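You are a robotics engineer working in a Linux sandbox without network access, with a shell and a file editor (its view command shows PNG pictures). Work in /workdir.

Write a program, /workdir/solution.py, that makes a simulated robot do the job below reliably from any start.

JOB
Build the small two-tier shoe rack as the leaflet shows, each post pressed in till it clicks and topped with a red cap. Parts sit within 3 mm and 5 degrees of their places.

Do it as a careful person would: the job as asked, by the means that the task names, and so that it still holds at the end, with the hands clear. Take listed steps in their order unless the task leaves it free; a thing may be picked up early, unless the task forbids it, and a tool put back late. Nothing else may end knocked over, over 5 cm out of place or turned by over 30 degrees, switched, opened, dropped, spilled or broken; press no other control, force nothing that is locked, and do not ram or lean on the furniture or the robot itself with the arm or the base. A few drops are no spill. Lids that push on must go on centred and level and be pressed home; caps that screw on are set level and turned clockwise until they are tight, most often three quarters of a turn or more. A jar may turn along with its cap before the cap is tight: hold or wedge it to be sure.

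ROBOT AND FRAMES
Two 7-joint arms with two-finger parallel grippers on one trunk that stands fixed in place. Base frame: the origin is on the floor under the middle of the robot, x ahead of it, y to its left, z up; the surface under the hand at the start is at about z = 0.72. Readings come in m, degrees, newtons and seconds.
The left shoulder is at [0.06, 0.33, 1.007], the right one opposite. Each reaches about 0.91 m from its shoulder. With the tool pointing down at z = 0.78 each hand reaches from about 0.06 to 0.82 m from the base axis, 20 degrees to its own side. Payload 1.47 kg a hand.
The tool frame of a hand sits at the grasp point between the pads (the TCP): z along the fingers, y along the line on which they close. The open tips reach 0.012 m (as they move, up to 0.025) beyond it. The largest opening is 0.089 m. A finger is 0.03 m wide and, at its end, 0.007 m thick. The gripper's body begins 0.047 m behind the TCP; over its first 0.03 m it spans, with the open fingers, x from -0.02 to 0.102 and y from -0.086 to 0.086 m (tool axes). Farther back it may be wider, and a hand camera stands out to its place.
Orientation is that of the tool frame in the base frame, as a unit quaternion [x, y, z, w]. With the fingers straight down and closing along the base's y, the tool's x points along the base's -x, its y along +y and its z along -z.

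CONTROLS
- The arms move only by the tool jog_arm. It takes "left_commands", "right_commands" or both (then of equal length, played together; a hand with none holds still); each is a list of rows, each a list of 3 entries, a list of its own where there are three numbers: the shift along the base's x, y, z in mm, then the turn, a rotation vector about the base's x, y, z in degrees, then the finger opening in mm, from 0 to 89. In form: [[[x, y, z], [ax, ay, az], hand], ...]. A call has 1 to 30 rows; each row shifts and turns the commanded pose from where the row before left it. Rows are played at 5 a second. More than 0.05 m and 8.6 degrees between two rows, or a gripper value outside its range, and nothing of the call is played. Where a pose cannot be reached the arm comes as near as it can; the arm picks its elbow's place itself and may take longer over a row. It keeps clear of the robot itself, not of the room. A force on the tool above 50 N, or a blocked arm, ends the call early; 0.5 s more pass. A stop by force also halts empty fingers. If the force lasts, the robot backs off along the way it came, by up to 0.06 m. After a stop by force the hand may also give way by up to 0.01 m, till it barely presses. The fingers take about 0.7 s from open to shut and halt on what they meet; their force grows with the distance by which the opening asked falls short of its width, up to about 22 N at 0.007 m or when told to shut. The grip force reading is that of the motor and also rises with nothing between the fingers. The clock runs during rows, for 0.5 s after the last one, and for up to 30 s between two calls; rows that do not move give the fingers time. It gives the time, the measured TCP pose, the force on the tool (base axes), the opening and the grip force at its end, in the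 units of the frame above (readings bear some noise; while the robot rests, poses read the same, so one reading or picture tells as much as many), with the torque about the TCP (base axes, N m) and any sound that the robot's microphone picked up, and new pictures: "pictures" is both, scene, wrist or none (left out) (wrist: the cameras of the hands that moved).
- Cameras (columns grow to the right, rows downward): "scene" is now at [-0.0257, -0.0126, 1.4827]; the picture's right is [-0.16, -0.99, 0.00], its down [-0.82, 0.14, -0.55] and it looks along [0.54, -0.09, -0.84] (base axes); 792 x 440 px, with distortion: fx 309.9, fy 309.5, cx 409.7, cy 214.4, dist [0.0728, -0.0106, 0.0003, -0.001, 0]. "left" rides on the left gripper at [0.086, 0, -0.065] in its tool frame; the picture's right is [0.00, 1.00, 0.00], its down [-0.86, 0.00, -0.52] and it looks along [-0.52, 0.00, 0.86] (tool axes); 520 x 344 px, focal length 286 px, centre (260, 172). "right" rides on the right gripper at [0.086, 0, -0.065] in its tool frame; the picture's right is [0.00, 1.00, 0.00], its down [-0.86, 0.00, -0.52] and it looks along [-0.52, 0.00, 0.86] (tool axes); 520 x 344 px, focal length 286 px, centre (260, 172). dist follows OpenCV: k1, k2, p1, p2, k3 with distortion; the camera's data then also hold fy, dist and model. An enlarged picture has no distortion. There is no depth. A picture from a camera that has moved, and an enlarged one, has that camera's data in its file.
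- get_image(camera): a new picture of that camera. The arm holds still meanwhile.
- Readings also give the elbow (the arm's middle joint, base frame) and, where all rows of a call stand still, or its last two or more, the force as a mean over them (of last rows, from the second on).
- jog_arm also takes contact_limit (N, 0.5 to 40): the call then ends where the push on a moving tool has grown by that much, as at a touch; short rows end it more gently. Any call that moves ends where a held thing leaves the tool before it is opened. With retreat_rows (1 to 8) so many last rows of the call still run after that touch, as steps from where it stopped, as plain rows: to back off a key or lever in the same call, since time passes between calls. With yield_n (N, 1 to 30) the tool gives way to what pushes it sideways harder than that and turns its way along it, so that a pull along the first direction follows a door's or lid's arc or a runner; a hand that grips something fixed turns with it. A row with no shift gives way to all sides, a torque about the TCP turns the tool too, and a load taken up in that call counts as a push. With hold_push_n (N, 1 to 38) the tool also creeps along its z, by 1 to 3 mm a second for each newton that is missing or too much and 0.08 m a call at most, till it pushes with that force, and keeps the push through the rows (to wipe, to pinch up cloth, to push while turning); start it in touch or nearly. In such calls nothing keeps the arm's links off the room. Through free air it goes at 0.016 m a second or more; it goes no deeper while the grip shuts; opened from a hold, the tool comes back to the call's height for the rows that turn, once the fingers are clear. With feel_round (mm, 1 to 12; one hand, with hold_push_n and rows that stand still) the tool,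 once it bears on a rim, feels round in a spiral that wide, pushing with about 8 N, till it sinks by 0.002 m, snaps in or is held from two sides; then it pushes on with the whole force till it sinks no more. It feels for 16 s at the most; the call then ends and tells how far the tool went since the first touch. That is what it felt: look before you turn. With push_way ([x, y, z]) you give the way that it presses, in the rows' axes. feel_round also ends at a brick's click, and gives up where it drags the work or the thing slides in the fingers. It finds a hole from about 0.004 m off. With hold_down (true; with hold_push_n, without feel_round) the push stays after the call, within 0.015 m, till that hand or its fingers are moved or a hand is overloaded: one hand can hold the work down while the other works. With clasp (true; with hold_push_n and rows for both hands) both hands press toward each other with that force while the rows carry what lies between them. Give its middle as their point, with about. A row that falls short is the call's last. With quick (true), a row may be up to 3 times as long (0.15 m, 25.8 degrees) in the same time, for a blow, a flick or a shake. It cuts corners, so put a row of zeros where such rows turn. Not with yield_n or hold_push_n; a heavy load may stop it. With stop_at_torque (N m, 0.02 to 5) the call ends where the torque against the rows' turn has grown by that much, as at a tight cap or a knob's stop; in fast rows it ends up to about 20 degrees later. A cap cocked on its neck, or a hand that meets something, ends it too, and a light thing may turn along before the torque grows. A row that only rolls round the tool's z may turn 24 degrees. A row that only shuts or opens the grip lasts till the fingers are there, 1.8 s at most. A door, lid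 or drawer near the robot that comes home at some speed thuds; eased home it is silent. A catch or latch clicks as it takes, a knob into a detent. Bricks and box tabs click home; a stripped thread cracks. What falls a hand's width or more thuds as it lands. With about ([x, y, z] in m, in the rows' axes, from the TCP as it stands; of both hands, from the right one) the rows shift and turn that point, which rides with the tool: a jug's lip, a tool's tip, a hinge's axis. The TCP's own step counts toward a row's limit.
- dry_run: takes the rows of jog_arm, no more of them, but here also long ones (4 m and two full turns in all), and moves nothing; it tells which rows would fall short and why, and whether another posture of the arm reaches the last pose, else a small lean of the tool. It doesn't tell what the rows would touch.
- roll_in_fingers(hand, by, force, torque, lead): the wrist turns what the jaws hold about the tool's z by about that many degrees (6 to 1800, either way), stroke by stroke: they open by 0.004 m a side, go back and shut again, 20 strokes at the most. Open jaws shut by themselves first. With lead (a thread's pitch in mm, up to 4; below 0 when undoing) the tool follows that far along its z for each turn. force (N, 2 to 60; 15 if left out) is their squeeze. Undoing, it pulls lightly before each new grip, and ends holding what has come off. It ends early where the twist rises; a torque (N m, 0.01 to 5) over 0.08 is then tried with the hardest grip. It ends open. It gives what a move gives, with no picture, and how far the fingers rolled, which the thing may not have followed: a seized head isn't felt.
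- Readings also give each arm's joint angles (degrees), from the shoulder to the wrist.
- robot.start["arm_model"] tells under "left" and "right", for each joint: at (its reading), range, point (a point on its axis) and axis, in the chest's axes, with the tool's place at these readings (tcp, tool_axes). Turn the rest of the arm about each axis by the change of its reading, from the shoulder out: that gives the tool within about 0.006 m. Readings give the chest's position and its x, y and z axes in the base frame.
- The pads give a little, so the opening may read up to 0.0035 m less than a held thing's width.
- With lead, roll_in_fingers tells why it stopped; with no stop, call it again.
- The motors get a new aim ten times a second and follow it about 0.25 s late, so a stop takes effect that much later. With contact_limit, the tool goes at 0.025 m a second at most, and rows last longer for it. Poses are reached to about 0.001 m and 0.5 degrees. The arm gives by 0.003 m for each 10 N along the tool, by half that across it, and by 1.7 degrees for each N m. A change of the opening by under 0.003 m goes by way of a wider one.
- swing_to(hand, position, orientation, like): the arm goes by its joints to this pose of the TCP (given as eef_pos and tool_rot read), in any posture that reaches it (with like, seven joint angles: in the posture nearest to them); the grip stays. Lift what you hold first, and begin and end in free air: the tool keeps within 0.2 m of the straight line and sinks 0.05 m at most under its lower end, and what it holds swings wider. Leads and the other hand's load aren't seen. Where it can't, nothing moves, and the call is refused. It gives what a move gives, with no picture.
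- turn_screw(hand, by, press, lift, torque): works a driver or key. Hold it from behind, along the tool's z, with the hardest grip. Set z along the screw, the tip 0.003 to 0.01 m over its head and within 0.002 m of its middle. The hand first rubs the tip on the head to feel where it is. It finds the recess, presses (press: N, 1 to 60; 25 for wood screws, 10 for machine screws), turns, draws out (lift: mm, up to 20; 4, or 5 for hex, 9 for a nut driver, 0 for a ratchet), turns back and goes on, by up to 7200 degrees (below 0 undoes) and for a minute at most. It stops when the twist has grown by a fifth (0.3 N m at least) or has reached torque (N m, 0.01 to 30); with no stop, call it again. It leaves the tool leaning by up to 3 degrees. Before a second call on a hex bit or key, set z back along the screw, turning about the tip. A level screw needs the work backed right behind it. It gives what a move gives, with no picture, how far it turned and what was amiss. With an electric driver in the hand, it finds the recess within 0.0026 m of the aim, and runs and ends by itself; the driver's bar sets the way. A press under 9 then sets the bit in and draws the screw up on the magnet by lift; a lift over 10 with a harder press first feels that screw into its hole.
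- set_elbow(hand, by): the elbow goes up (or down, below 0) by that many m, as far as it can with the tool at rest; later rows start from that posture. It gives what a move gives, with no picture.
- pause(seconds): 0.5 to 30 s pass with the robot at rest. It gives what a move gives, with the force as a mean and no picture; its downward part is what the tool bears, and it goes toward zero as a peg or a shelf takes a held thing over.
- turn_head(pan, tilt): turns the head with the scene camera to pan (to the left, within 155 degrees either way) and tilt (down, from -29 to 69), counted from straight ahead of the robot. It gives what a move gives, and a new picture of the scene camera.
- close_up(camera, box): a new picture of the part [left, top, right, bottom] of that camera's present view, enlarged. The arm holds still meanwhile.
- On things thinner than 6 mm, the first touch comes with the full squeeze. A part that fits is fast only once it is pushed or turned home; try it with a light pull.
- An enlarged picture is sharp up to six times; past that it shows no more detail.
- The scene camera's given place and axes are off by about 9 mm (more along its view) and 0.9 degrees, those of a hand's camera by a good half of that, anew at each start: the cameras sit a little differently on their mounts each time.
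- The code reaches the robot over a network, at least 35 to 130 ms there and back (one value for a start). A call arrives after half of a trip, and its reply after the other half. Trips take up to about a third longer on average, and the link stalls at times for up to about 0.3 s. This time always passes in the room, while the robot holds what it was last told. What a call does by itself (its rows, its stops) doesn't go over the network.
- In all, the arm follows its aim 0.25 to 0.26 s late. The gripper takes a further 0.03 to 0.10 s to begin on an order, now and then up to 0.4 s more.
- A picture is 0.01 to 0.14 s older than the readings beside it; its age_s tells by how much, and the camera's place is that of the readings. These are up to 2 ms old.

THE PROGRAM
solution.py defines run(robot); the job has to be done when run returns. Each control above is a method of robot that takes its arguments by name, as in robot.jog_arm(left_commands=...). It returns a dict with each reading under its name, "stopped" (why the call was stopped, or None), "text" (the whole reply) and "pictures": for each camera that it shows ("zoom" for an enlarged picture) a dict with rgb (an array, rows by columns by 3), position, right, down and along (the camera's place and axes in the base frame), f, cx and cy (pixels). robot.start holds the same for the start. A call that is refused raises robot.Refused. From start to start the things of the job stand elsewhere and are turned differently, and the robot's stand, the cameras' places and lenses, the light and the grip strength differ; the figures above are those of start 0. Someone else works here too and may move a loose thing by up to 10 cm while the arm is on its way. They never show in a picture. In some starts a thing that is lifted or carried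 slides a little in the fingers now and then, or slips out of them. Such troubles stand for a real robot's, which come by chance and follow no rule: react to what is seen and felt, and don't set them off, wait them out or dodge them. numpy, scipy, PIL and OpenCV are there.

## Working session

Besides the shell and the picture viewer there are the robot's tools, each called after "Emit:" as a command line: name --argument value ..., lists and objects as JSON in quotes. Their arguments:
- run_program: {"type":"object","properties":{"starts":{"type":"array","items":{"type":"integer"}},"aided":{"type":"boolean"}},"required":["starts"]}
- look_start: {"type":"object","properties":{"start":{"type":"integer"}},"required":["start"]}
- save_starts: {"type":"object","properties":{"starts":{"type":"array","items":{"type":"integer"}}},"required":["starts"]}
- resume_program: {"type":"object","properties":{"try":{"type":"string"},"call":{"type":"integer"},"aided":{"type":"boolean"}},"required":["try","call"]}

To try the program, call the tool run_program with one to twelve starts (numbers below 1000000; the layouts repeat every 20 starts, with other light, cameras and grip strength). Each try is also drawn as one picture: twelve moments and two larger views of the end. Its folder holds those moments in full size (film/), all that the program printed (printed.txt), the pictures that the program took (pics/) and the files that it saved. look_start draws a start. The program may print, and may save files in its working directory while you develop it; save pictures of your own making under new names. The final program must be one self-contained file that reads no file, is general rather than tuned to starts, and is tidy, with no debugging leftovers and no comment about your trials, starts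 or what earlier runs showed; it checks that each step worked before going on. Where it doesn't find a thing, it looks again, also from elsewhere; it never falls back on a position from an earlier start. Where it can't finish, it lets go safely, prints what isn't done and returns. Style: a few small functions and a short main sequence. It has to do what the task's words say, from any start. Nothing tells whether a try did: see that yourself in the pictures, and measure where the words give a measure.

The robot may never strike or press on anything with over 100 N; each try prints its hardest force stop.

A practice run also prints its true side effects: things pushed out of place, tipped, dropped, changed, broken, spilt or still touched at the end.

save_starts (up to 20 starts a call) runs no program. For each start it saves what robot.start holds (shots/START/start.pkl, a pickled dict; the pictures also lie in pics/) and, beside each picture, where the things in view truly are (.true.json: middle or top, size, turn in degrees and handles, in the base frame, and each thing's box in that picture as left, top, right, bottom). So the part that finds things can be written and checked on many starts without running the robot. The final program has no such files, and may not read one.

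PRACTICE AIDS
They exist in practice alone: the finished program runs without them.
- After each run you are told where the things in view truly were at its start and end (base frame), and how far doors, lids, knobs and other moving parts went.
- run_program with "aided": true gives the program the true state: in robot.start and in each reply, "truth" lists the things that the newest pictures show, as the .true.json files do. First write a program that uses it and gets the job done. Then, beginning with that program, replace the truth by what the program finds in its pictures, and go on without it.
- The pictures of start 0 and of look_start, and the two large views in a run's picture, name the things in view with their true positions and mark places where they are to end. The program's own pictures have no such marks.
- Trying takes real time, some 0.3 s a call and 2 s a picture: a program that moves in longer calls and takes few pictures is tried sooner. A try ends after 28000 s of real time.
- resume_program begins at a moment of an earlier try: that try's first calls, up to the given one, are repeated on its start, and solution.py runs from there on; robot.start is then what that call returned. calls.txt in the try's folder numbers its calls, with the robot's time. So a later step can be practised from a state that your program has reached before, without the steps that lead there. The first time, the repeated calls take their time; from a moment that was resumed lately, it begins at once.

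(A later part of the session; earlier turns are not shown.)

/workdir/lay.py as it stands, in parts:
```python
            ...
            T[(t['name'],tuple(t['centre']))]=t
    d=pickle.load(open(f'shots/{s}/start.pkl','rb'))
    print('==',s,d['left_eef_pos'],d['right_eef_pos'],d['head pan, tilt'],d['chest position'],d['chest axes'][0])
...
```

View /workdir/runs/003_start0/pics/003_zoom.png

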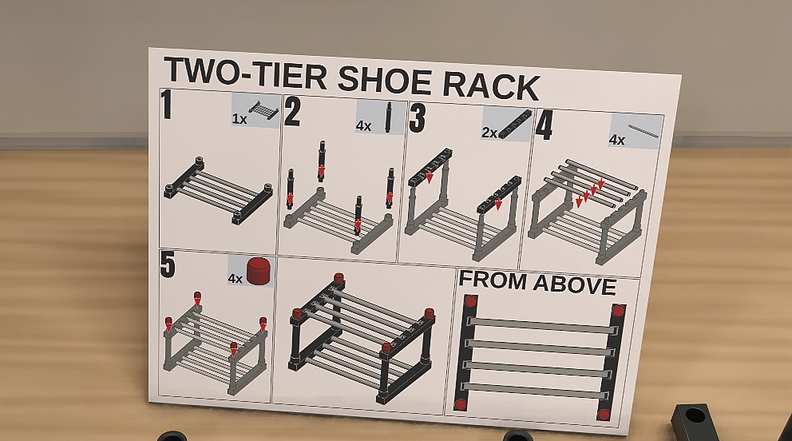

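View /workdir/runs/003_start0/pics/004_zoom.png

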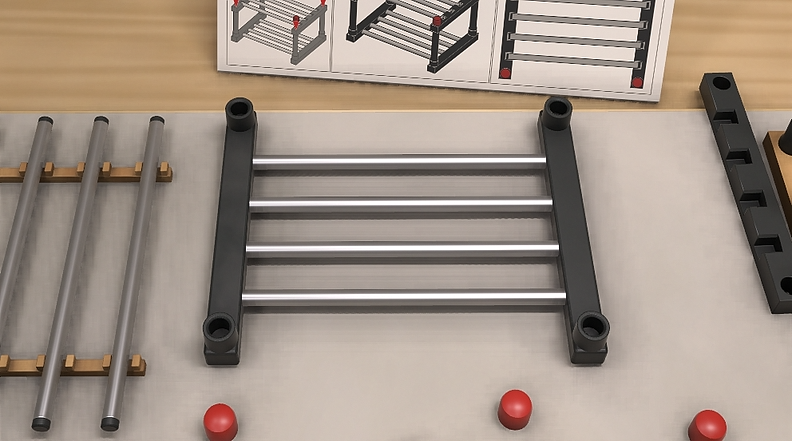

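View /workdir/runs/003_start0/pics/005_zoom.png

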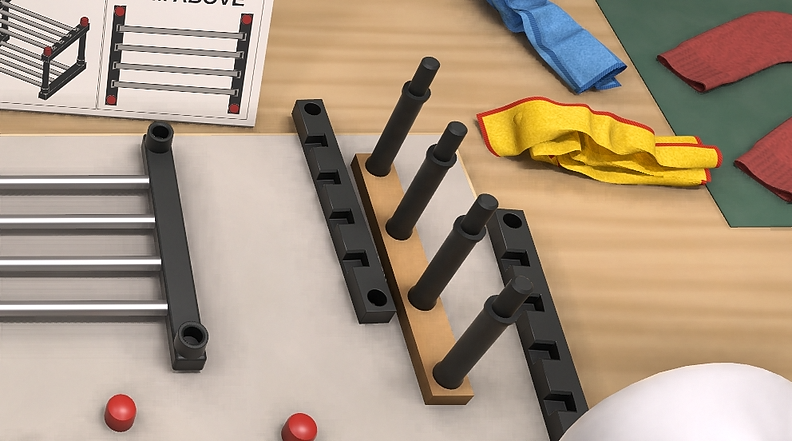

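View /workdir/runs/003_start0/pics/006_zoom.png

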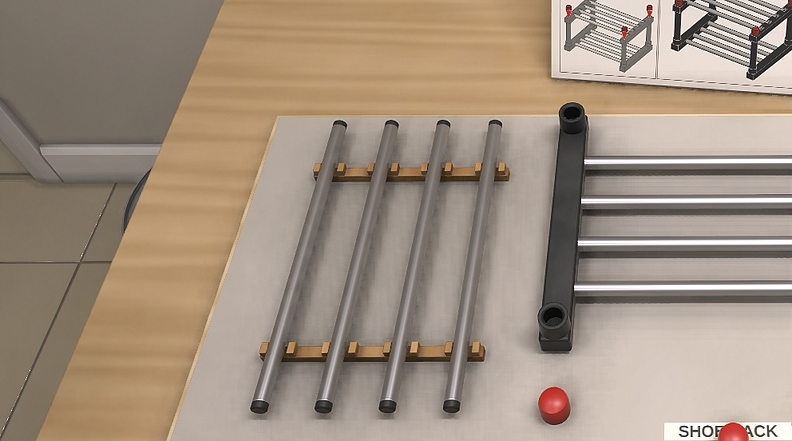

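View /workdir/runs/003_start0/film.png

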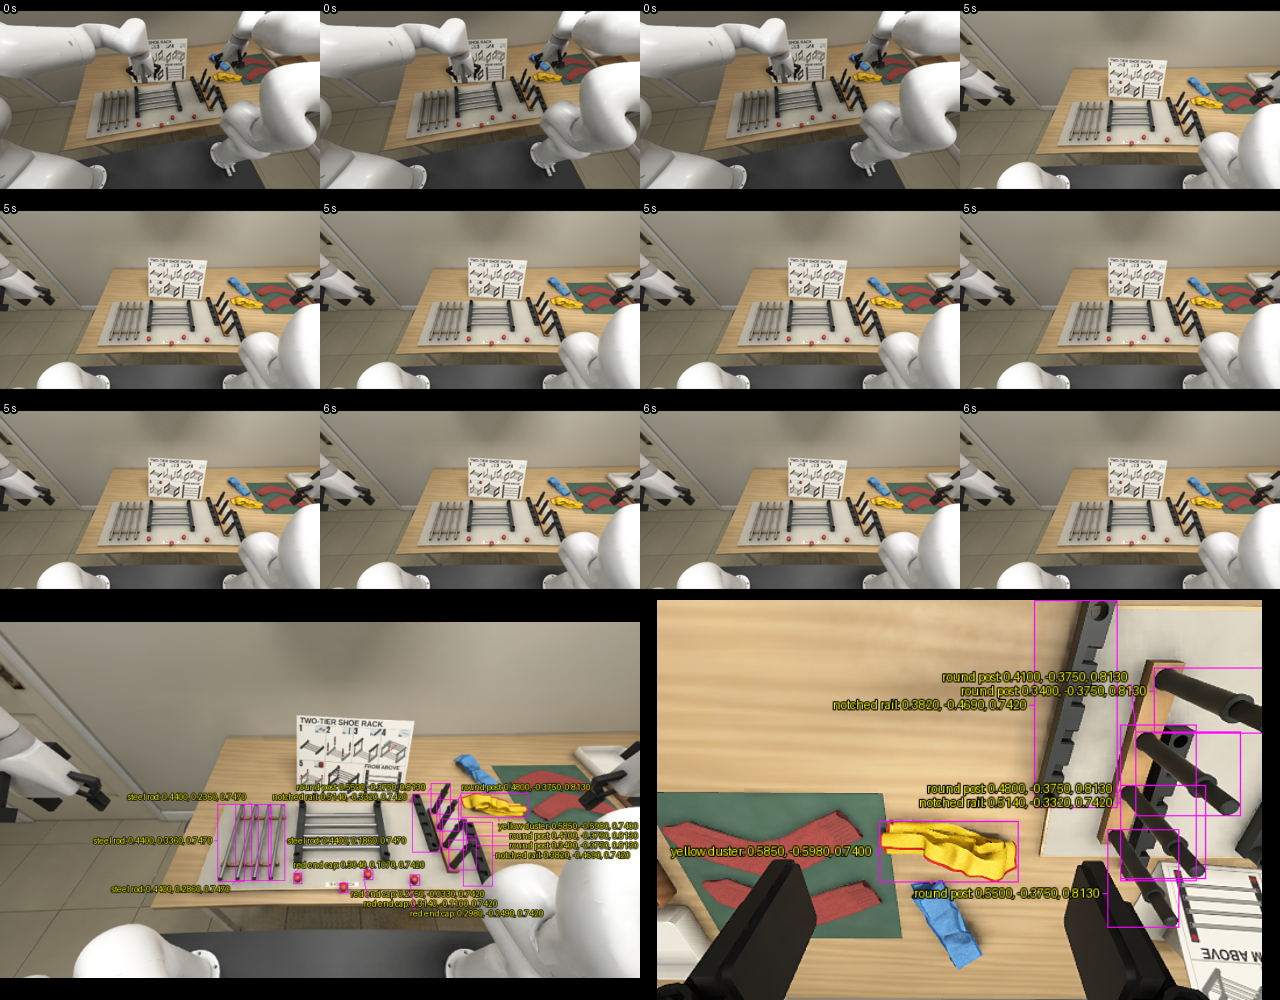

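```bash
cd /workdir; cat > dev.py <<'E'
import numpy as np, pickle
from scipy.spatial.transform import Rotation as R
DOWN=R.from_quat([0,1,0,0])
def ori(yaw,tilt=0): return R.from_euler('z',yaw,degrees=True)*DOWN*R.from_euler('y',tilt,degrees=True)
class Bot:
    def __init__(s,robot):
        s.r=robot; s.st=dict(robot.start); s.op={h:round(s.st[h+'_opening']*1000) for h in('left','right')}; s.n=0; s.log=[]
    def call(s,name,**k):
        r=getattr(s.r,name)(**k); s.n+=1
        s.st.update({a:b for a,b in r.items() if a!='pictures'})
        s.log.append((name,k,r))
        return r
    def pos(s,h): return np.array(s.st[h+'_eef_pos'])
    def rot(s,h): return R.from_quat(s.st[h+'_tool_rot'])
    def show(s,h,tag=''):
        e=(s.rot(h)*DOWN.inv()).as_euler('xyz',degrees=True)
        print(s.n,tag,h,'t',s.st['time'],s.pos(h),np.round(e,2),'F',s.st[h+'_contact_force'],'T',s.st[h+'_ft_torque'],'op',s.st[h+'_opening'],s.st[h+'_finger_force'],'q',s.st[h+'_joint angles'],s.st.get('stopped'),[l for l in s.st['text'].split('\n') if not l.startswith(('left','right','time','chest','head'))])
    def go(s,h,p=None,r=None,op=None,step=40,still=0,**k):
        p=s.pos(h) if p is None else np.array(p,float); r=s.rot(h) if r is None else r
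        if op is not None: s.op[h]=op
        d=(p-s.pos(h))*1000; w=np.degrees((r*s.rot(h).inv()).as_rotvec())
        n=max(1,int(np.ceil(max(np.linalg.norm(d)/step,np.linalg.norm(w)/8))))
        rows=[[list(d/n),list(w/n),s.op[h]]]*n+[[[0,0,0],[0,0,0],s.op[h]]]*still
        for i in range(0,len(rows),30):
            out=s.call('jog_arm',**{h+'_commands':rows[i:i+30]},**k)
            if out['stopped']: break
        return out
    def swing(s,h,p,r,like=None):
        k={} if like is None else {'like':list(like)}
        return s.call('swing_to',hand=h,position=list(map(float,p)),orientation=list(r.as_quat()),**k)
    def img(s,c): return s.call('get_image',camera=c)['pictures'][c]
    def zoom(s,c,p,X,z):
        u,v=proj(p,X); H,W=p['rgb'].shape[:2]; w,h=W/z/2,H/z/2
        u=min(max(u,w),W-w); v=min(max(v,h),H-h)
        return s.call('close_up',camera=c,box=[u-w,v-h,u+w,v+h])['pictures']['zoom']
def proj(p,X):
    d=np.array(X)-p['position']; z=d@p['along']
    return p['cx']+p['f']*(d@p['right'])/z, p['cy']+p['f']*(d@p['down'])/z
E
cat > solution.py <<'E'
import sys; sys.path.insert(0,'/workdir')
from dev import *
def run(robot):
    b=Bot(robot)
    print(robot.start.get('truth'))
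    b.go('left',[0.40,0.40,1.05]); b.show('left')
    b.go('right',[0.45,-0.35,1.05]); b.show('right')
    b.swing('right',[0.40,-0.2,1.03],ori(180),like=[15,-10,0,100,0,90,0]); b.show('right','swing')
    for p in ([0.35,-0.17,0.85],):
        b.go('right',p,ori(180)); b.show('right',p)
        b.go('right',p,ori(180)); b.show('right',p)
        b.go('right',still=2); b.show('right','still')
        b.go('right',b.pos('right')+[0.0005,0,0]); b.show('right','+.5')
        b.go('right',p,ori(180)); b.show('right',p)
    p=b.img('right'); b.zoom('right',p,[0.367,-0.17,0.765],5)
    b.go('right',[0.40,-0.17,1.0],ori(180))
    b.go('right',[0.39,-0.33,0.96],ori(180)); b.show('right')
    p=b.img('right'); b.zoom('right',p,[0.41,-0.332,0.753],5); b.zoom('right',p,[0.445,-0.332,0.753],5); b.zoom('right',p,[0.41,-0.375,0.88],4)
    r=b.call('dry_run',right_commands=[[[300,500,0],[0,0,0],89]]); print(r)
    pickle.dump(b.log,open('log.pkl','wb'))
E
```

```text
(no output)
```

Emit:
run_program --starts '[0]' --aided true

```text
start 0: the program ran to its end; ended at 16 s after 17 calls; force stops 0; side effects: none; picture: runs/004_start0/film.png
truly, at the start (base frame, m): notched rail middle [0.382, -0.469, 0.742], turned 85.0 degrees; notched rail middle [0.514, -0.332, 0.742], turned 92.0 degrees; steel rod middle [0.44, 0.186, 0.747], turned 0.0 degrees; steel rod middle [0.44, 0.236, 0.747], turned 0.0 degrees; steel rod middle [0.44, 0.286, 0.747], turned 0.0 degrees; steel rod middle [0.44, 0.336, 0.747], turned 0.0 degrees; red end cap middle [0.275, -0.033, 0.742], turned -86.0 degrees; red end cap middle [0.304, 0.107, 0.742], turned -153.0 degrees; red end cap middle [0.314, -0.11, 0.742], turned -21.0 degrees; red end cap middle [0.298, -0.249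, 0.742], turned -161.0 degrees; round post middle [0.34, -0.375, 0.813], turned -90.0 degrees; round post middle [0.41, -0.375, 0.813], turned -90.0 degrees; round post middle [0.48, -0.375, 0.813], turned -90.0 degrees; round post middle [0.55, -0.375, 0.813], turned -90.0 degrees; lower tier middle [0.47, -0.03, 0.752], turned -90.0 degrees; shoe rack work board middle [0.44, -0.03, 0.734], turned -90.0 degrees
truly, at the end (base frame, m): notched rail middle [0.382, -0.469, 0.742], turned 85.0 degrees; notched rail middle [0.514, -0.332, 0.742], turned 92.0 degrees; steel rod middle [0.44, 0.186, 0.747], turned 0.0 degrees; steel rod middle [0.44, 0.236, 0.747], turned 0.0 degrees; steel rod middle [0.44, 0.286, 0.747], turned 0.0 degrees; steel rod middle [0.44, 0.336, 0.747], turned 0.0 degrees; red end cap middle [0.275, -0.033, 0.742], turned -86.0 degrees; red end cap middle [0.304, 0.107, 0.742], turned -153.0 degrees; red end cap middle [0.314, -0.11, 0.742], turned -21.0 degrees; red end cap middle [0.298, -0.249, 0.742], turned -161.0 degrees; round post middle [0.34, -0.375, 0.813], turned -90.0 degrees; round post middle [0.41, -0.375, 0.813], turned -90.0 degrees; round post middle [0.48, -0.375, 0.813], turned -90.0 degrees; round post middle [0.55, -0.375, 0.813], turned -90.0 degrees; lower tier middle [0.47, -0.03, 0.752], turned -90.0 degrees; shoe rack work board middle [0.44, -0.03, 0.734], turned -90.0 degrees
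es the last pose from here)', 'right hand would fall short': 'row 1 (row 1: the arm is stretched; short by 0.12 m and 0.0 degrees; no clear posture reaches the last pose from here)', 'truth': [{'name': 'notched rail', 'centre': [0.382, -0.469, 0.742], 'size': [0.027, 0.237, 0.022], 'yaw': 85.0, 'tilt': 0, 'foot_top_z': [0.731, 0.753]}, {'name': 'notched rail', 'centre': [0.514, -0.332, 0.742], 'size': [0.027, 0.237, 0.022], 'yaw': 92.0, 'tilt': 0, 'foot_top_z': [0.731, 0.753]}, {'name': 'steel rod', 'centre': [0.44, 0.186, 0.747], 'size': [0.285, 0.013, 0.013], 'yaw': 0.0, 'tilt': 11, 'foot_top_z': [0.74, 0.755]}, {'name': 'steel rod', 'centre': [0.44, 0.236, 0.747], 'size': [0.285, 0.013, 0.013], 'yaw': 0.0, 'tilt': 11, 'foot_top_z': [0.74, 0.755]}, {'name': 'steel rod', 'centre': [0.44, 0.286, 0.747], 'size': [0.285, 0.013, 0.013], 'yaw': 0.0, 'tilt': 11, 'foot_top_z': [0.74, 0.755]}, {'name': 'steel rod', 'centre': [0.44, 0.336, 0.747], 'size': [0.285, 0.013, 0.013], 'yaw': 0.0, 'tilt': 11, 'foot_top_z': [0.74, 0.755]}, {'name': 'red end cap', 'centre': [0.275, -0.033, 0.742], 'size': [0.024, 0.024, 0.023], 'yaw': -86.0, 'tilt': 0, 'foot_top_z': [0.731, 0.754]}, {'name': 'red end cap', 'centre': [0.304, 0.107, 0.742], 'size': [0.024, 0.024, 0.023], 'yaw': -153.0, 'tilt': 0, 'foot_top_z': [0.731, 0.754]}, {'name': 'red end cap', 'centre': [0.314, -0.11, 0.742], 'size': [0.024, 0.024, 0.023], 'yaw': -21.0, 'tilt': 0, 'foot_top_z': [0.731, 0.754]}, {'name': 'red end cap', 'centre': [0.298, -0.249, 0.742], 'size': [0.024, 0.024, 0.023], 'yaw': -161.0, 'tilt': 0, 'foot_top_z': [0.731, 0.754]}, {'name': 'round post', 'centre': [0.34, -0.375, 0.813], 'size': [0.023, 0.023, 0.163], 'yaw': -90.0, 'tilt': 0, 'foot_top_z': [0.732, 0.895]}, {'name': 'round post', 'centre': [0.41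, -0.375, 0.813], 'size': [0.023, 0.023, 0.163], 'yaw': -90.0, 'tilt': 0, 'foot_top_z': [0.732, 0.895]}, {'name': 'round post', 'centre': [0.48, -0.375, 0.813], 'size': [0.023, 0.023, 0.163], 'yaw': -90.0, 'tilt': 0, 'foot_top_z': [0.732, 0.895]}, {'name': 'round post', 'centre': [0.55, -0.375, 0.813], 'size': [0.023, 0.023, 0.163], 'yaw': -90.0, 'tilt': 0, 'foot_top_z': [0.732, 0.895]}, {'name': 'lower tier', 'centre': [0.47, -0.03, 0.752], 'size': [0.306, 0.236, 0.042], 'yaw': -90.0, 'tilt': 0, 'foot_top_z': [0.731, 0.773]}, {'name': 'shoe rack work board', 'centre': [0.44, -0.03, 0.734], 'size': [0.88, 0.335, 0.029], 'yaw': -90.0, 'tilt': 0, 'foot_top_z': [0.72, 0.749]}], 'pictures': {}}
```

```bash
cd /workdir; cut -c1-420 runs/004_start0/printed.txt | tail -n +2; ls runs/004_start0 runs/004_start0/pics | tr '\n' ' '
```

```text
1  left t 2.6 [0.401  0.3997 1.0488] [-0.23 -0.   -0.11] F [-0.5, -0.7, -0.2] T [0.06, 0.03, 0.01] op 0.0888 0.0 q [30.4, -31.6, -32.6, 127.4, -16.5, 80.4, -175.5] None []
2  right t 3.8 [ 0.4506 -0.3489  1.0499] [-0.23 -0.23 -0.11] F [-1.5, -0.7, -0.9] T [0.06, -0.03, 0.01] op 0.0888 0.0 q [-62.3, -28.4, 47.8, 120.1, 20.8, 80.3, 158.3] None []
3 swing right t 7.2 [ 0.3997 -0.1995  1.0293] [   0.34   -0.   -179.77] F [0.1, 0.1, -0.5] T [0.01, 0.0, 0.01] op 0.0888 0.1 q [15.7, -22.3, 4.6, 128.5, 1.6, 73.8, 19.4] None []
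4 [0.35, -0.17, 0.85] right t 8.8 [ 0.3502 -0.1705  0.8494] [-3.4e-01 -1.1e-01 -1.8e+02] F [0.0, 0.2, -0.5] T [0.03, -0.02, -0.04] op 0.0888 0.0 q [18.6, -15.9, 10.5, 154.5, 4.8, 41.1, 25.0] None []
5 [0.35, -0.17, 0.85] right t 9.6 [ 0.3502 -0.1695  0.8506] [ 1.1000e-01 -1.1000e-01  1.7989e+02] F [0.2, 0.4, 0.4] T [0.0, -0.02, -0.03] op 0.0888 0.0 q [18.5, -15.9, 10.8, 154.2, 4.4, 41.6, 25.7] None []
6 still right t 10.7 [ 0.3504 -0.1695  0.8506] [ 1.1e-01 -1.1e-01  1.8e+02] F [-0.2, 0.1, 0.0] T [-0.02, 0.02, -0.01] op 0.0888 0.0 q [18.5, -15.8, 10.8, 154.2, 4.4, 41.6, 25.7] None []
7 +.5 right t 11.5 [ 0.3515 -0.1698  0.8505] [ 1.1e-01 -1.1e-01  1.8e+02] F [-0.2, -0.8, 0.3] T [0.0, 0.01, 0.0] op 0.0888 0.1 q [18.4, -15.7, 10.8, 154.0, 4.3, 41.5, 25.6] None []
8 [0.35, -0.17, 0.85] right t 12.2 [ 0.3493 -0.1706  0.8503] [ 1.1e-01 -1.1e-01  1.8e+02] F [0.5, -0.3, -0.2] T [0.02, 0.0, 0.01] op 0.0888 0.0 q [18.5, -16.1, 10.8, 154.5, 4.4, 41.6, 25.6] None []
12  right t 15.3 [ 0.3891 -0.3313  0.9595] [ 1.1000e-01  1.1000e-01 -1.7989e+02] F [0.6, -0.4, 1.0] T [-0.02, -0.01, 0.01] op 0.0888 0.0 q [7.3, -27.6, -6.7, 144.2, -3.6, 63.2, 2.8] None []
{'stopped': None, 'text': 'right hand would fall short: row 1 (row 1: the arm is stretched; short by 0.12 m and 0.0 degrees; no clear posture reaches the last pose from here)', 'right hand would fall short': 'row 1 (row 1: the arm is stretched; short by 0.12 m and 0.0 degrees; no clear posture reaches the last pose from here)', 'truth': [{'name': 'notched rail', 'centre': [0.382, -0.469, 0.742], 'size': [0.027, 0.237
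runs/004_start0: calls.txt film film.png log.pkl pics printed.txt solution.py  runs/004_start0/pics: 000_left.json 000_left.png 000_right.json 000_right.png 000_scene.json 000_scene.png 011_right.json 011_right.png 012_zoom.json 012_zoom.png 015_right.json 015_right.png 016_zoom.json 016_zoom.png 017_zoom.json 017_zoom.png 018_zoom.json 018_zoom.png 
```

```bash
cd /workdir; cat > mont.py <<'E'
import sys,cv2,numpy as np
# usage: mont.py out cols width gamma files...
out,cols,w,g=sys.argv[1],int(sys.argv[2]),int(sys.argv[3]),float(sys.argv[4])
ims=[]
for f in sys.argv[5:]:
    im=cv2.imread(f); h=int(im.shape[0]*w/im.shape[1]); im=cv2.resize(im,(w,h),interpolation=cv2.INTER_AREA if w<im.shape[1] else cv2.INTER_CUBIC)
    im=(255*(im/255.)**g).astype(np.uint8)
    cv2.putText(im,'/'.join(f.split('/')[-3:])[-34:-4],(2,11),0,0.4,(255,255,0),1); ims.append(im)
H=max(i.shape[0] for i in ims); ims=[np.pad(i,((0,H-i.shape[0]),(0,0),(0,0))) for i in ims]
while len(ims)%cols: ims.append(ims[0]*0)
cv2.imwrite(out,np.vstack([np.hstack(ims[i:i+cols]) for i in range(0,len(ims),cols)]))
E
P=runs/004_start0/pics; python3 mont.py m.png 3 520 0.65 $P/011_right.png $P/012_zoom.png $P/015_right.png $P/016_zoom.png $P/017_zoom.png $P/018_zoom.png; cat $P/012_zoom.json; python3 -c "
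import cv2;print(cv2.imread('$P/012_zoom.png').shape)"
```

```text
{"position": [0.4357, -0.1702, 0.9144], "right": [0.0003, -1.0, 0.0027], "down": [-0.855, 0.0011, 0.5187], "along": [-0.5187, -0.0025, -0.855], "f": 1428.0, "cx": 265.5, "cy": 335.5, "age_s": 0.045}(344, 520, 3)
```

View /workdir/m.png

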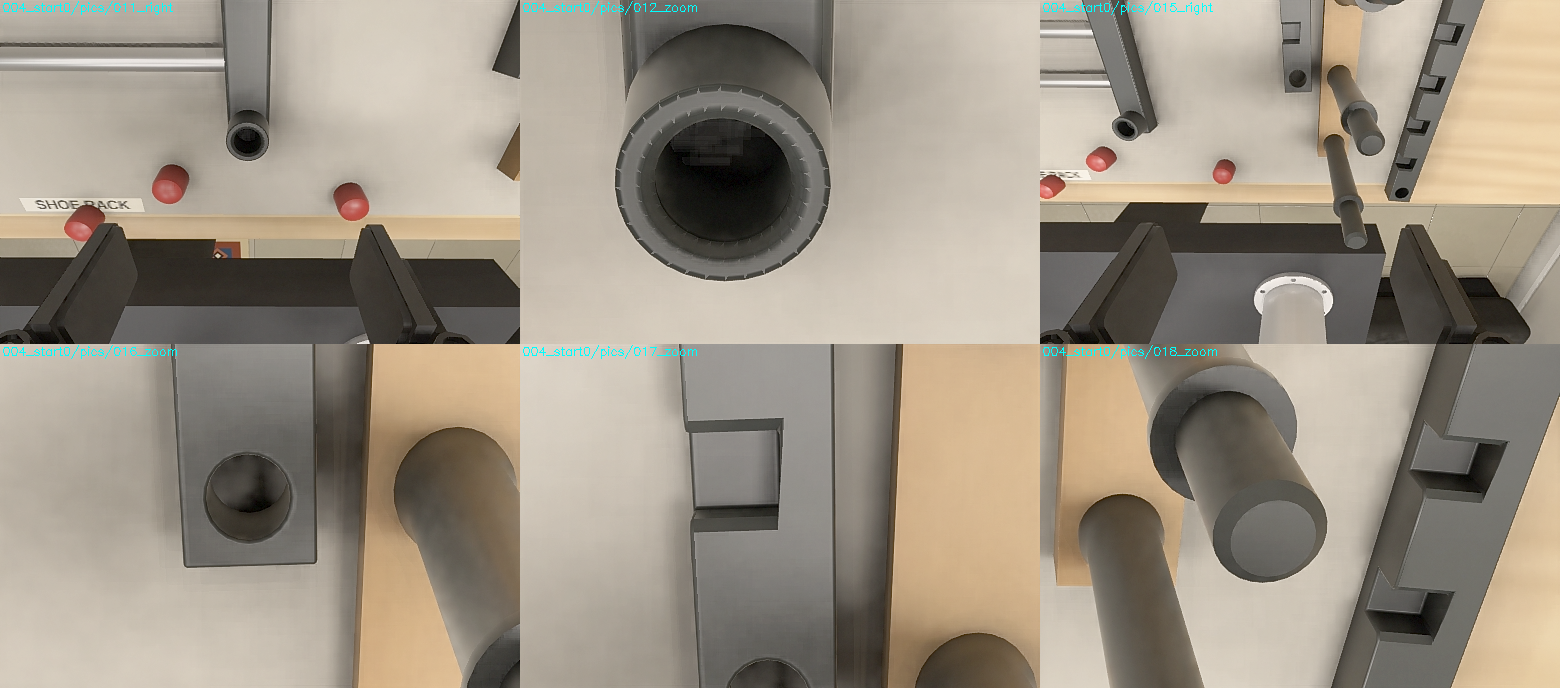

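```bash
cd /workdir; python3 - <<'E'
import pickle,cv2,numpy as np,json
ims=[]
for s in range(20):
    d=pickle.load(open(f'shots/{s}/start.pkl','rb'))
    p=d['pictures']['scene']; im=p['rgb'][40:330,190:690,::-1].copy()
    im=cv2.resize(im,(380,220),interpolation=cv2.INTER_AREA)
    cv2.putText(im,str(s),(3,20),0,.7,(0,255,255),2); ims.append(im)
    T=json.load(open(f'shots/{s}/pics/000_scene.true.json'))['things']
    print(s,round(p['f']),p['rgb'].shape,d['pictures']['left']['f'],d['pictures']['right']['f'],{(t['name'][-4:],tuple(t['size']),t.get('tilt')) for t in T if 'size' in t and t['name'] not in ('yellow duster','shoe rack work board')} if s in(0,5,9,18) else '')
cv2.imwrite('m.png',np.vstack([np.hstack(ims[i:i+4]) for i in range(0,20,4)]))
E
```

```text
0 310 (440, 792, 3) 285.6 285.6 {('rail', (0.027, 0.237, 0.022), 0), ('tier', (0.306, 0.236, 0.042), 0), (' cap', (0.024, 0.024, 0.023), 0), ('post', (0.023, 0.023, 0.163), 0), (' rod', (0.285, 0.013, 0.013), 11)}
1 267 (440, 792, 3) 285.6 285.6 
2 332 (440, 792, 3) 285.6 285.6 
3 288 (440, 792, 3) 285.6 285.6 
4 307 (440, 792, 3) 285.6 285.6 
5 331 (440, 792, 3) 285.6 285.6 {('rail', (0.027, 0.237, 0.022), 0), ('tier', (0.306, 0.236, 0.042), 0), (' cap', (0.024, 0.024, 0.023), 0), ('post', (0.023, 0.023, 0.163), 0), ('rail', (0.027, 0.237, 0.022), 5), (' rod', (0.285, 0.013, 0.013), 11)}
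6 274 (440, 792, 3) 285.6 285.6 
7 343 (440, 792, 3) 285.6 285.6 
8 337 (440, 792, 3) 285.6 285.6 
9 353 (440, 792, 3) 285.6 285.6 {('rail', (0.027, 0.237, 0.022), 0), ('tier', (0.306, 0.236, 0.042), 0), (' cap', (0.024, 0.024, 0.023), 0), ('post', (0.023, 0.023, 0.163), 0), (' rod', (0.285, 0.013, 0.013), 11)}
10 278 (440, 792, 3) 285.6 285.6 
11 336 (440, 792, 3) 285.6 285.6 
12 275 (440, 792, 3) 285.6 285.6 
13 324 (440, 792, 3) 285.6 285.6 
14 358 (440, 792, 3) 285.6 285.6 
15 265 (440, 792, 3) 285.6 285.6 
16 295 (440, 792, 3) 285.6 285.6 
17 269 (440, 792, 3) 285.6 285.6 
18 347 (440, 792, 3) 285.6 285.6 {('rail', (0.027, 0.237, 0.022), 0), ('tier', (0.306, 0.236, 0.042), 0), (' cap', (0.024, 0.024, 0.023), 0), ('post', (0.023, 0.023, 0.163), 0), ('rail', (0.027, 0.237, 0.022), 5), (' rod', (0.285, 0.013, 0.013), 11)}
19 297 (440, 792, 3) 285.6 285.6 
```

View /workdir/m.png

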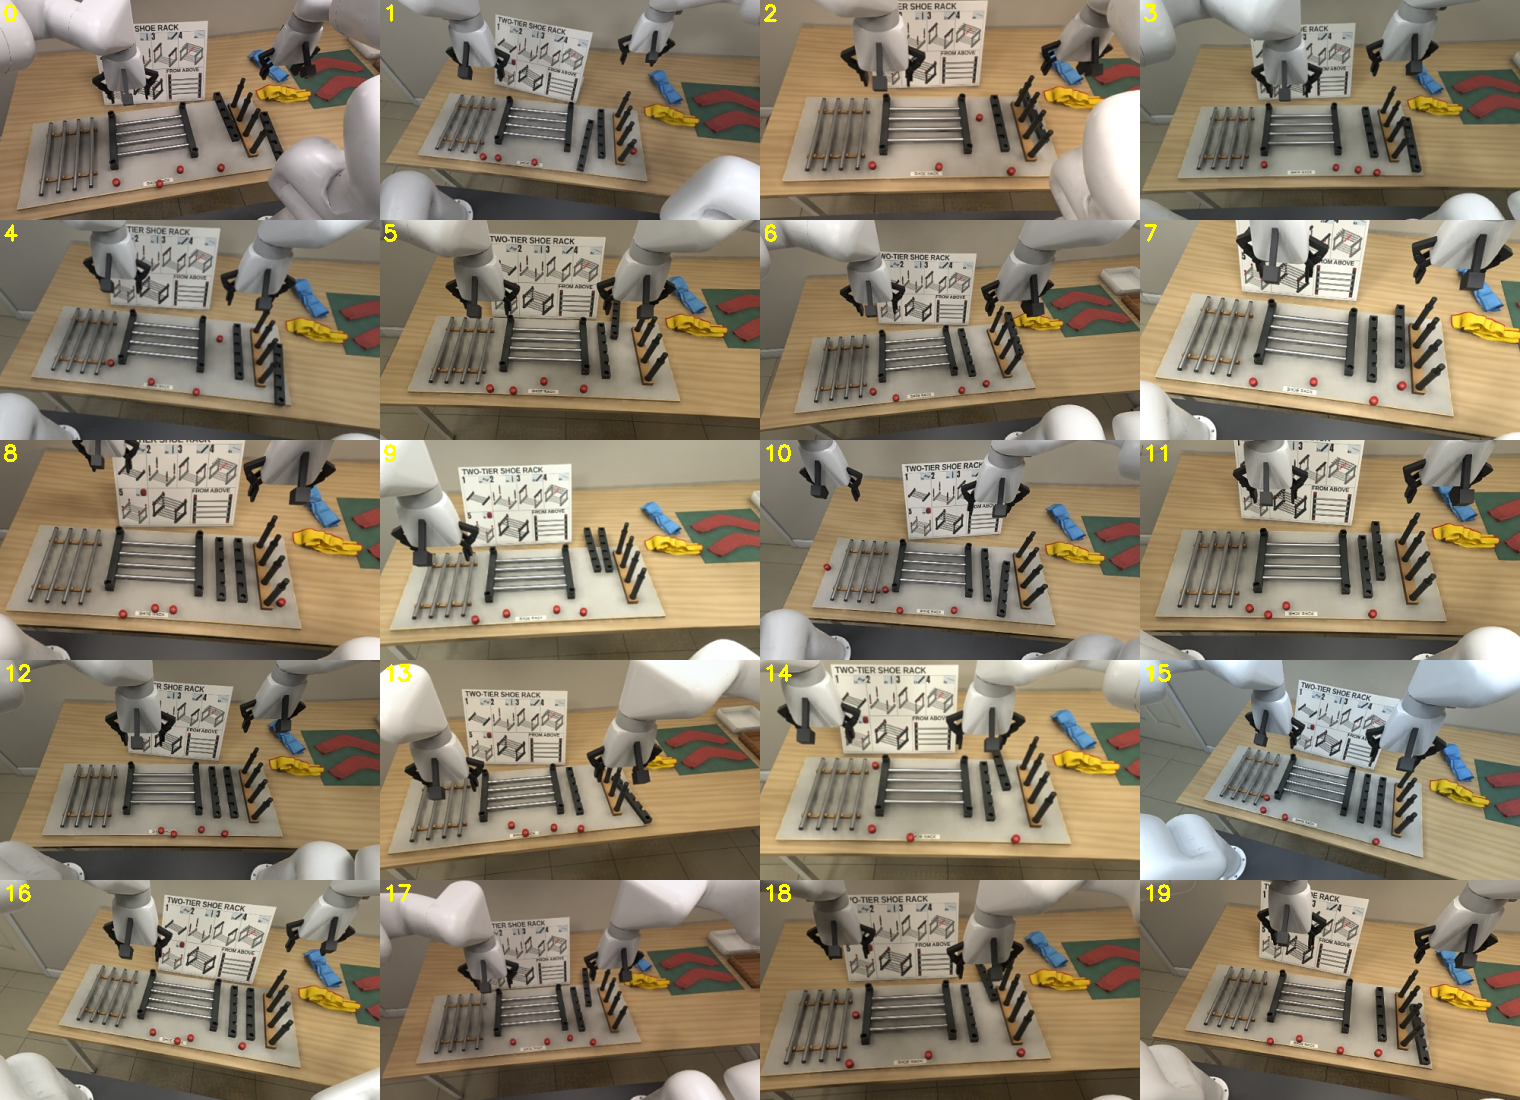

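```bash
cd /workdir; cat >> dev.py <<'E'
def truth(b,name=None):
    T=b.st.get('truth') or []
    return [(t['name'][-4:],t['centre'],t.get('yaw'),t.get('tilt'),t.get('foot_top_z')) for t in T if name is None or name in t['name']]
E
cat > solution.py <<'E'
import sys; sys.path.insert(0,'/workdir')
from dev import *
def run(robot):
    b=Bot(robot); h='right'
    b.go('left',[0.40,0.40,1.05])
    b.go(h,[0.45,-0.35,1.05])
    b.swing(h,[0.40,-0.2,1.03],ori(180),like=[15,-10,0,100,0,90,0])
    for op in (0,14,30,50,89):
        b.go(h,[0.42,-0.26,0.775] if op<60 else [0.42,-0.25,0.775],ori(180 if op<60 else 90),op=op,still=3)
        b.go(h,b.pos(h)-[0,0,0.04],step=2,contact_limit=3); b.show(h,f'touch {op}')
        b.go(h,b.pos(h)+[0,0,0.02])
    b.go(h,[0.42,-0.25,0.96],ori(180),op=40)
    b.go(h,[0.34,-0.375,0.96],ori(180)); b.go(h,[0.34,-0.375,0.96],ori(180)); b.img(h)
    b.go(h,[0.34,-0.375,0.888],ori(180)); b.show(h,'at post'); b.img(h)
    b.go(h,op=0,still=3); b.show(h,'grip')
    b.go(h,[0.34,-0.375,0.96],ori(180),step=20); b.show(h,'lift')
    b.go(h,[0.367,-0.26,0.96],ori(180),step=20); b.show(h,'free')
    p=b.img(h); print(truth(b,'post'))
    b.zoom(h,p,b.pos(h)-[0,0,0.15],6); b.zoom(h,p,b.pos(h)-[0,0,0.05],2.5)
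    b.go(h,[0.367,-0.17,0.94],ori(180),step=20);  b.go(h,[0.367,-0.17,0.935],ori(180),step=20); b.show(h,'above')
    p=b.img(h); b.zoom(h,p,[0.367,-0.17,0.775],6); print(truth(b,'post'))
    for i in range(12):
        r=b.go(h,b.pos(h)-[0,0,0.004],step=2,contact_limit=15); b.show(h,'down')
        if r['stopped']: break
    b.img(h); print(truth(b,'post'),truth(b,'tier'))
    for f in (15,25,35):
        b.go(h,still=8,hold_push_n=f); b.show(h,f'push {f}')
    p=b.img(h); print(truth(b,'post'),truth(b,'tier'))
    for i in range(8):
        b.go(h,b.pos(h)+[0,0,0.002],still=2); b.show(h,'up')
    b.img(h); print(truth(b,'post'),truth(b,'tier'))
    b.go(h,op=40,still=2)
    b.go(h,b.pos(h)+[0,0,0.08]); b.img(h); print(truth(b,'post'),truth(b,'tier'))
    pickle.dump(b.log,open('log.pkl','wb'))
    print('\n'*3+'.'*2000)
E
sed -i "s/print(s.n,tag,h,'t',s.st\['time'\],s.pos(h),np.round(e,2),/print(s.n,tag,h[0],'t',s.st['time'],s.pos(h).tolist(),np.round(e,1).tolist(),/; s/'q',s.st\[h+'_joint angles'\],//" dev.py
```

```text
(no output)
```

Emit:
run_program --starts '[0]' --aided true

```text
start 0: the program ran to its end; ended at 85 s after 63 calls; force stops 0; side effects: none; picture: runs/005_start0/film.png
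truly, at the start (base frame, m): notched rail middle [0.382, -0.469, 0.742], turned 85.0 degrees; notched rail middle [0.514, -0.332, 0.742], turned 92.0 degrees; steel rod middle [0.44, 0.186, 0.747], turned 0.0 degrees; steel rod middle [0.44, 0.236, 0.747], turned 0.0 degrees; steel rod middle [0.44, 0.286, 0.747], turned 0.0 degrees; steel rod middle [0.44, 0.336, 0.747], turned 0.0 degrees; red end cap middle [0.275, -0.033, 0.742], turned -86.0 degrees; red end cap middle [0.304, 0.107, 0.742], turned -153.0 degrees; red end cap middle [0.314, -0.11, 0.742], turned -21.0 degrees; red end cap middle [0.298, -0.249, 0.742], turned -161.0 degrees; round post middle [0.34, -0.375, 0.813], turned -90.0 degrees; round post middle [0.41, -0.375, 0.813], turned -90.0 degrees; round post middle [0.48, -0.375, 0.813], turned -90.0 degrees; round post middle [0.55, -0.375, 0.813], turned -90.0 degrees; lower tier middle [0.47, -0.03, 0.752], turned -90.0 degrees; shoe rack work board middle [0.44, -0.03, 0.734], turned -90.0 degrees
truly, at the end (base frame, m): notched rail middle [0.382, -0.469, 0.742], turned 85.0 degrees; notched rail middle [0.514, -0.332, 0.742], turned 92.0 degrees; steel rod middle [0.44, 0.186, 0.747], turned 0.0 degrees; steel rod middle [0.44, 0.236, 0.747], turned 0.0 degrees; steel rod middle [0.44, 0.286, 0.747], turned 0.0 degrees; steel rod middle [0.44, 0.336, 0.747], turned 0.0 degrees; red end cap middle [0.275, -0.033, 0.742], turned -86.0 degrees; red end cap middle [0.304, 0.107, 0.742], turned -153.0 degrees; red end cap middle [0.314, -0.11, 0.742], turned -21.0 degrees; red end cap middle [0.298, -0.249, 0.742], turned -161.0 degrees; round post middle [0.367, -0.17, 0.838], turned -90.0 degrees; round post middle [0.41, -0.375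, 0.813], turned -90.0 degrees; round post middle [0.48, -0.375, 0.813], turned -90.0 degrees; round post middle [0.55, -0.375, 0.813], turned -90.0 degrees; lower tier middle [0.471, -0.029, 0.752], turned -90.0 degrees; shoe rack work board middle [0.44, -0.03, 0.734], turned -90.0 degrees
, [0.732, 0.895]), ('post', [0.48, -0.375, 0.813], -90.0, 0, [0.732, 0.895]), ('post', [0.55, -0.375, 0.813], -90.0, 0, [0.732, 0.895])] [('tier', [0.471, -0.029, 0.752], -90.0, 0, [0.731, 0.773])]
[('post', [0.367, -0.17, 0.838], -90.0, 0, [0.756, 0.919]), ('post', [0.41, -0.375, 0.813], -90.0, 0, [0.732, 0.895]), ('post', [0.48, -0.375, 0.813], -90.0, 0, [0.732, 0.895]), ('post', [0.55, -0.375, 0.813], -90.0, 0, [0.732, 0.895])] [('tier', [0.471, -0.029, 0.752], -90.0, 0, [0.731, 0.773])]



........................................................................................................................................................................................................................................................................................................................................................................................................................................................................................................................................................................................................................................................................................................................................................................................................................................................................................................................................................................................................................................................................................................................................................................................................................................................................................................................................................................................................................................................................................................................................................................................................................................................................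........................................................................................................................................................................................................................................................................................................................................................................................................
```

```bash
cd /workdir; cat > pr.sh <<'E'
#!/bin/bash
d=$(ls -d runs/* | tail -1); [ -n "$2" ] && d=$(ls -d runs/$2*); echo $d; cut -c1-${1:-230} $d/printed.txt
E
chmod +x pr.sh; ./pr.sh | head -n -4 | sed "s/, ('post', \[0.4.*//"; ls runs/005_start0/pics/*png | xargs -n1 basename | tr '\n' ' '
```

```text
runs/005_start0
5 touch 0 r t 12.9 [0.4207, -0.2597, 0.7554] [0.2, -0.1, -179.8] F [-0.5, -0.8, 0.0] T [0.04, -0.02, 0.02] op 0.0 17.5 stopped in row 13 (right hand): the force on the tool changed by as much as was asked; the commanded pose now l
8 touch 14 r t 17.8 [0.4204, -0.2605, 0.7563] [-0.3, -0.0, 179.7] F [0.3, -0.3, 0.7] T [0.0, 0.0, -0.02] op 0.014 0.1 stopped in row 11 (right hand): the force on the tool changed by as much as was asked; the commanded pose now li
11 touch 30 r t 22.9 [0.4201, -0.2598, 0.7561] [0.2, -0.1, -179.8] F [0.0, -0.4, -0.2] T [0.0, 0.01, 0.02] op 0.03 0.2 stopped in row 12 (right hand): the force on the tool changed by as much as was asked; the commanded pose now l
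14 touch 50 r t 28.1 [0.42, -0.2599, 0.754] [0.2, -0.0, -179.8] F [0.1, 0.5, -0.3] T [0.0, -0.02, 0.03] op 0.0498 0.1 stopped in row 12 (right hand): the force on the tool changed by as much as was asked; the commanded pose now li
17 touch 89 r t 36.7 [0.4212, -0.2502, 0.7435] [-0.2, 0.1, 89.5] F [-0.1, -0.2, 0.5] T [0.05, 0.03, 0.0] op 0.0886 0.0 stopped in row 19 (right hand): the force on the tool changed by as much as was asked; the commanded pose now l
23 at post r t 43.7 [0.3394, -0.375, 0.889] [-0.2, -0.1, -180.0] F [-0.4, 0.2, 0.3] T [0.02, 0.0, -0.01] op 0.04 0.0 None []
25 grip r t 45.5 [0.3394, -0.3745, 0.8889] [-0.2, 0.0, -179.9] F [-0.7, -0.2, 0.6] T [0.03, 0.0, 0.01] op 0.0148 21.7 None []
26 lift r t 46.9 [0.3404, -0.3749, 0.9596] [-0.2, 0.0, -179.9] F [0.3, -0.5, 0.2] T [0.01, -0.01, -0.01] op 0.0148 21.9 None []
27 free r t 48.6 [0.3675, -0.2597, 0.96] [0.0, -0.1, 179.5] F [0.2, -0.1, -0.4] T [0.01, -0.03, 0.03] op 0.0148 22.5 None []
[('post', [0.368, -0.26, 0.885], -90.0, 0, [0.803, 0.966])
32 above r t 51.1 [0.3671, -0.17, 0.9346] [0.1, -0.1, 180.0] F [0.1, -0.3, -1.0] T [0.01, -0.02, 0.03] op 0.0148 21.9 None []
[('post', [0.367, -0.171, 0.859], -90.0, 0, [0.778, 0.941])
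35 down r t 52.4 [0.3674, -0.17, 0.9308] [0.1, -0.1, 180.0] F [0.3, 0.4, 0.5] T [-0.02, -0.02, 0.02] op 0.0148 21.6 None []
36 down r t 53.6 [0.3669, -0.1699, 0.9272] [0.0, -0.3, -180.0] F [-0.5, 0.1, 2.0] T [0.04, 0.12, 0.03] op 0.0148 21.8 None []
37 down r t 54.8 [0.3675, -0.1701, 0.9227] [-0.1, -0.3, -180.0] F [-0.3, 0.7, 0.4] T [0.06, 0.08, -0.02] op 0.0148 22.0 None []
38 down r t 56.0 [0.3673, -0.1699, 0.919] [0.0, 0.1, -180.0] F [-1.1, 0.0, 0.0] T [0.05, 0.07, 0.02] op 0.0148 21.8 None []
39 down r t 57.1 [0.367, -0.1701, 0.9148] [0.0, 0.1, -180.0] F [-0.9, 0.2, -0.3] T [0.0, 0.03, -0.02] op 0.0148 21.8 None []
40 down r t 58.3 [0.3666, -0.1698, 0.9129] [0.1, 0.1, -180.0] F [-3.1, -2.0, 4.4] T [-0.03, 0.11, 0.02] op 0.0148 21.6 None ['heard: snap']
41 down r t 59.4 [0.3667, -0.1698, 0.9129] [0.1, 0.1, -180.0] F [-5.2, -2.3, 11.1] T [-0.07, 0.11, 0.04] op 0.0148 21.9 None []
42 down r t 60.6 [0.367, -0.1696, 0.9125] [0.0, 0.2, -180.0] F [-7.7, -3.6, 18.5] T [-0.11, 0.19, 0.04] op 0.0148 21.6 None []
43 down r t 61.8 [0.3682, -0.1695, 0.9083] [-0.0, 0.3, 179.9] F [-5.5, -4.4, 17.7] T [-0.1, 0.12, 0.02] op 0.0148 21.7 None []
44 down r t 62.9 [0.3685, -0.1696, 0.908] [0.0, 0.3, -180.0] F [-9.8, -4.5, 27.1] T [-0.2, 0.22, -0.01] op 0.0148 21.9 None []
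45 down r t 64.1 [0.3687, -0.1695, 0.9079] [0.0, 0.3, -180.0] F [-12.6, -6.2, 33.0] T [-0.23, 0.35, 0.03] op 0.0148 21.7 None []
46 down r t 65.3 [0.3687, -0.1693, 0.9082] [0.1, 0.5, 179.9] F [-13.2, -7.9, 40.1] T [-0.32, 0.46, 0.02] op 0.0148 21.2 None []
[('post', [0.367, -0.17, 0.838], -90.0, 1, [0.756, 0.919])
48 push 15 r t 67.7 [0.3685, -0.1696, 0.9082] [0.0, 0.3, -180.0] F [-4.1, -1.3, 15.1] T [-0.07, 0.08, 0.0] op 0.0148 21.8 None []
49 push 25 r t 70.1 [0.3687, -0.1695, 0.9082] [0.0, 0.5, -179.9] F [-7.7, -5.8, 25.1] T [-0.25, 0.15, 0.07] op 0.0148 21.9 None []
50 push 35 r t 72.4 [0.369, -0.1693, 0.9082] [0.0, 0.3, -179.9] F [-11.6, -6.3, 33.6] T [-0.29, 0.33, 0.03] op 0.0148 21.5 None []
[('post', [0.367, -0.17, 0.838], -90.0, 1, [0.756, 0.919])
52 up r t 73.7 [0.3682, -0.1695, 0.9082] [0.1, 0.5, -179.9] F [-11.0, -6.8, 31.7] T [-0.24, 0.33, 0.04] op 0.0148 21.4 None []
53 up r t 74.8 [0.3683, -0.1694, 0.9082] [0.1, 0.5, -179.9] F [-10.7, -7.8, 29.7] T [-0.21, 0.27, -0.03] op 0.0148 21.9 None []
54 up r t 76.0 [0.3683, -0.1695, 0.9082] [0.1, 0.5, -179.9] F [-8.7, -6.2, 23.7] T [-0.19, 0.16, 0.0] op 0.0148 22.1 None []
55 up r t 77.2 [0.3683, -0.1695, 0.9082] [0.1, 0.5, -179.9] F [-6.6, -5.2, 19.5] T [-0.13, 0.11, 0.06] op 0.0148 21.5 None []
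56 up r t 78.3 [0.3683, -0.1695, 0.9082] [0.1, 0.5, -179.9] F [-6.3, -4.3, 16.3] T [-0.13, 0.11, 0.0] op 0.0148 21.4 None []
57 up r t 79.5 [0.3682, -0.1696, 0.9082] [0.0, 0.5, -179.9] F [-2.7, -3.2, 11.1] T [-0.07, 0.04, 0.03] op 0.0148 21.5 None []
58 up r t 80.7 [0.3683, -0.1698, 0.9083] [0.0, 0.3, -179.9] F [-0.8, -2.3, 7.0] T [-0.03, -0.01, -0.02] op 0.0148 21.9 None []
59 up r t 81.8 [0.3683, -0.1698, 0.9084] [0.1, 0.3, -179.9] F [-0.9, -1.5, 4.3] T [-0.06, -0.04, 0.01] op 0.0148 21.9 None []
[('post', [0.367, -0.17, 0.838], -90.0, 0, [0.756, 0.919])
[('post', [0.367, -0.17, 0.838], -90.0, 0, [0.756, 0.919])
000_left.png 000_right.png 000_scene.png 029_right.png 031_right.png 036_right.png 037_zoom.png 038_zoom.png 041_right.png 042_zoom.png 057_right.png 062_right.png 073_right.png 077_right.png 
```

```bash
cd /workdir; sed -n 1p runs/005_start0/printed.txt | cut -c150-600; P=runs/005_start0/pics; python3 mont.py m.png 3 520 0.7 $P/029_right.png $P/031_right.png $P/036_right.png $P/037_zoom.png $P/038_zoom.png $P/041_right.png $P/042_zoom.png $P/057_right.png $P/077_right.png; python3 - <<'E'
import pickle
L=pickle.load(open('/workdir/runs/005_start0/log.pkl','rb'))
print({k:v for k,v in L[39][2].items() if k not in('pictures','truth','text') and not k.startswith('left')})
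E
```

```text
: the force on the tool changed by as much as was asked; the commanded pose now lies on the row's line, as far along as the tool got ["stopped in row 13 (right hand): the force on the tool changed by as much as was asked; the commanded pose now lies on the row's line, as far along as the tool got"]
{'stopped': None, 'time': 58.3, 'right_eef_pos': [0.3666, -0.1698, 0.9129], 'right_tool_rot': [1.0, 0.0, 0.001, 0.001], 'right_contact_force': [-3.1, -2.0, 4.4], 'right_ft_torque': [-0.03, 0.11, 0.02], 'right_opening': 0.0148, 'right_finger_force': 21.6, 'right_joint angles': [25.5, -20.2, 2.1, 146.6, 0.8, 53.6, 27.0], 'right_elbow': [0.0119, -0.3538, 1.3022], "right joints allow a turn about the tool's z of": [200.0, -250.0], 'chest position': [-0.0003, -0.0, 1.0069], 'chest axes': [[1.0, 0.0, 0.0001], [0.0, 1.0, 0.0], [-0.0001, 0.0, 1.0]], 'head pan, tilt': [-9.4, 56.7], 'heard': 'snap'}
```

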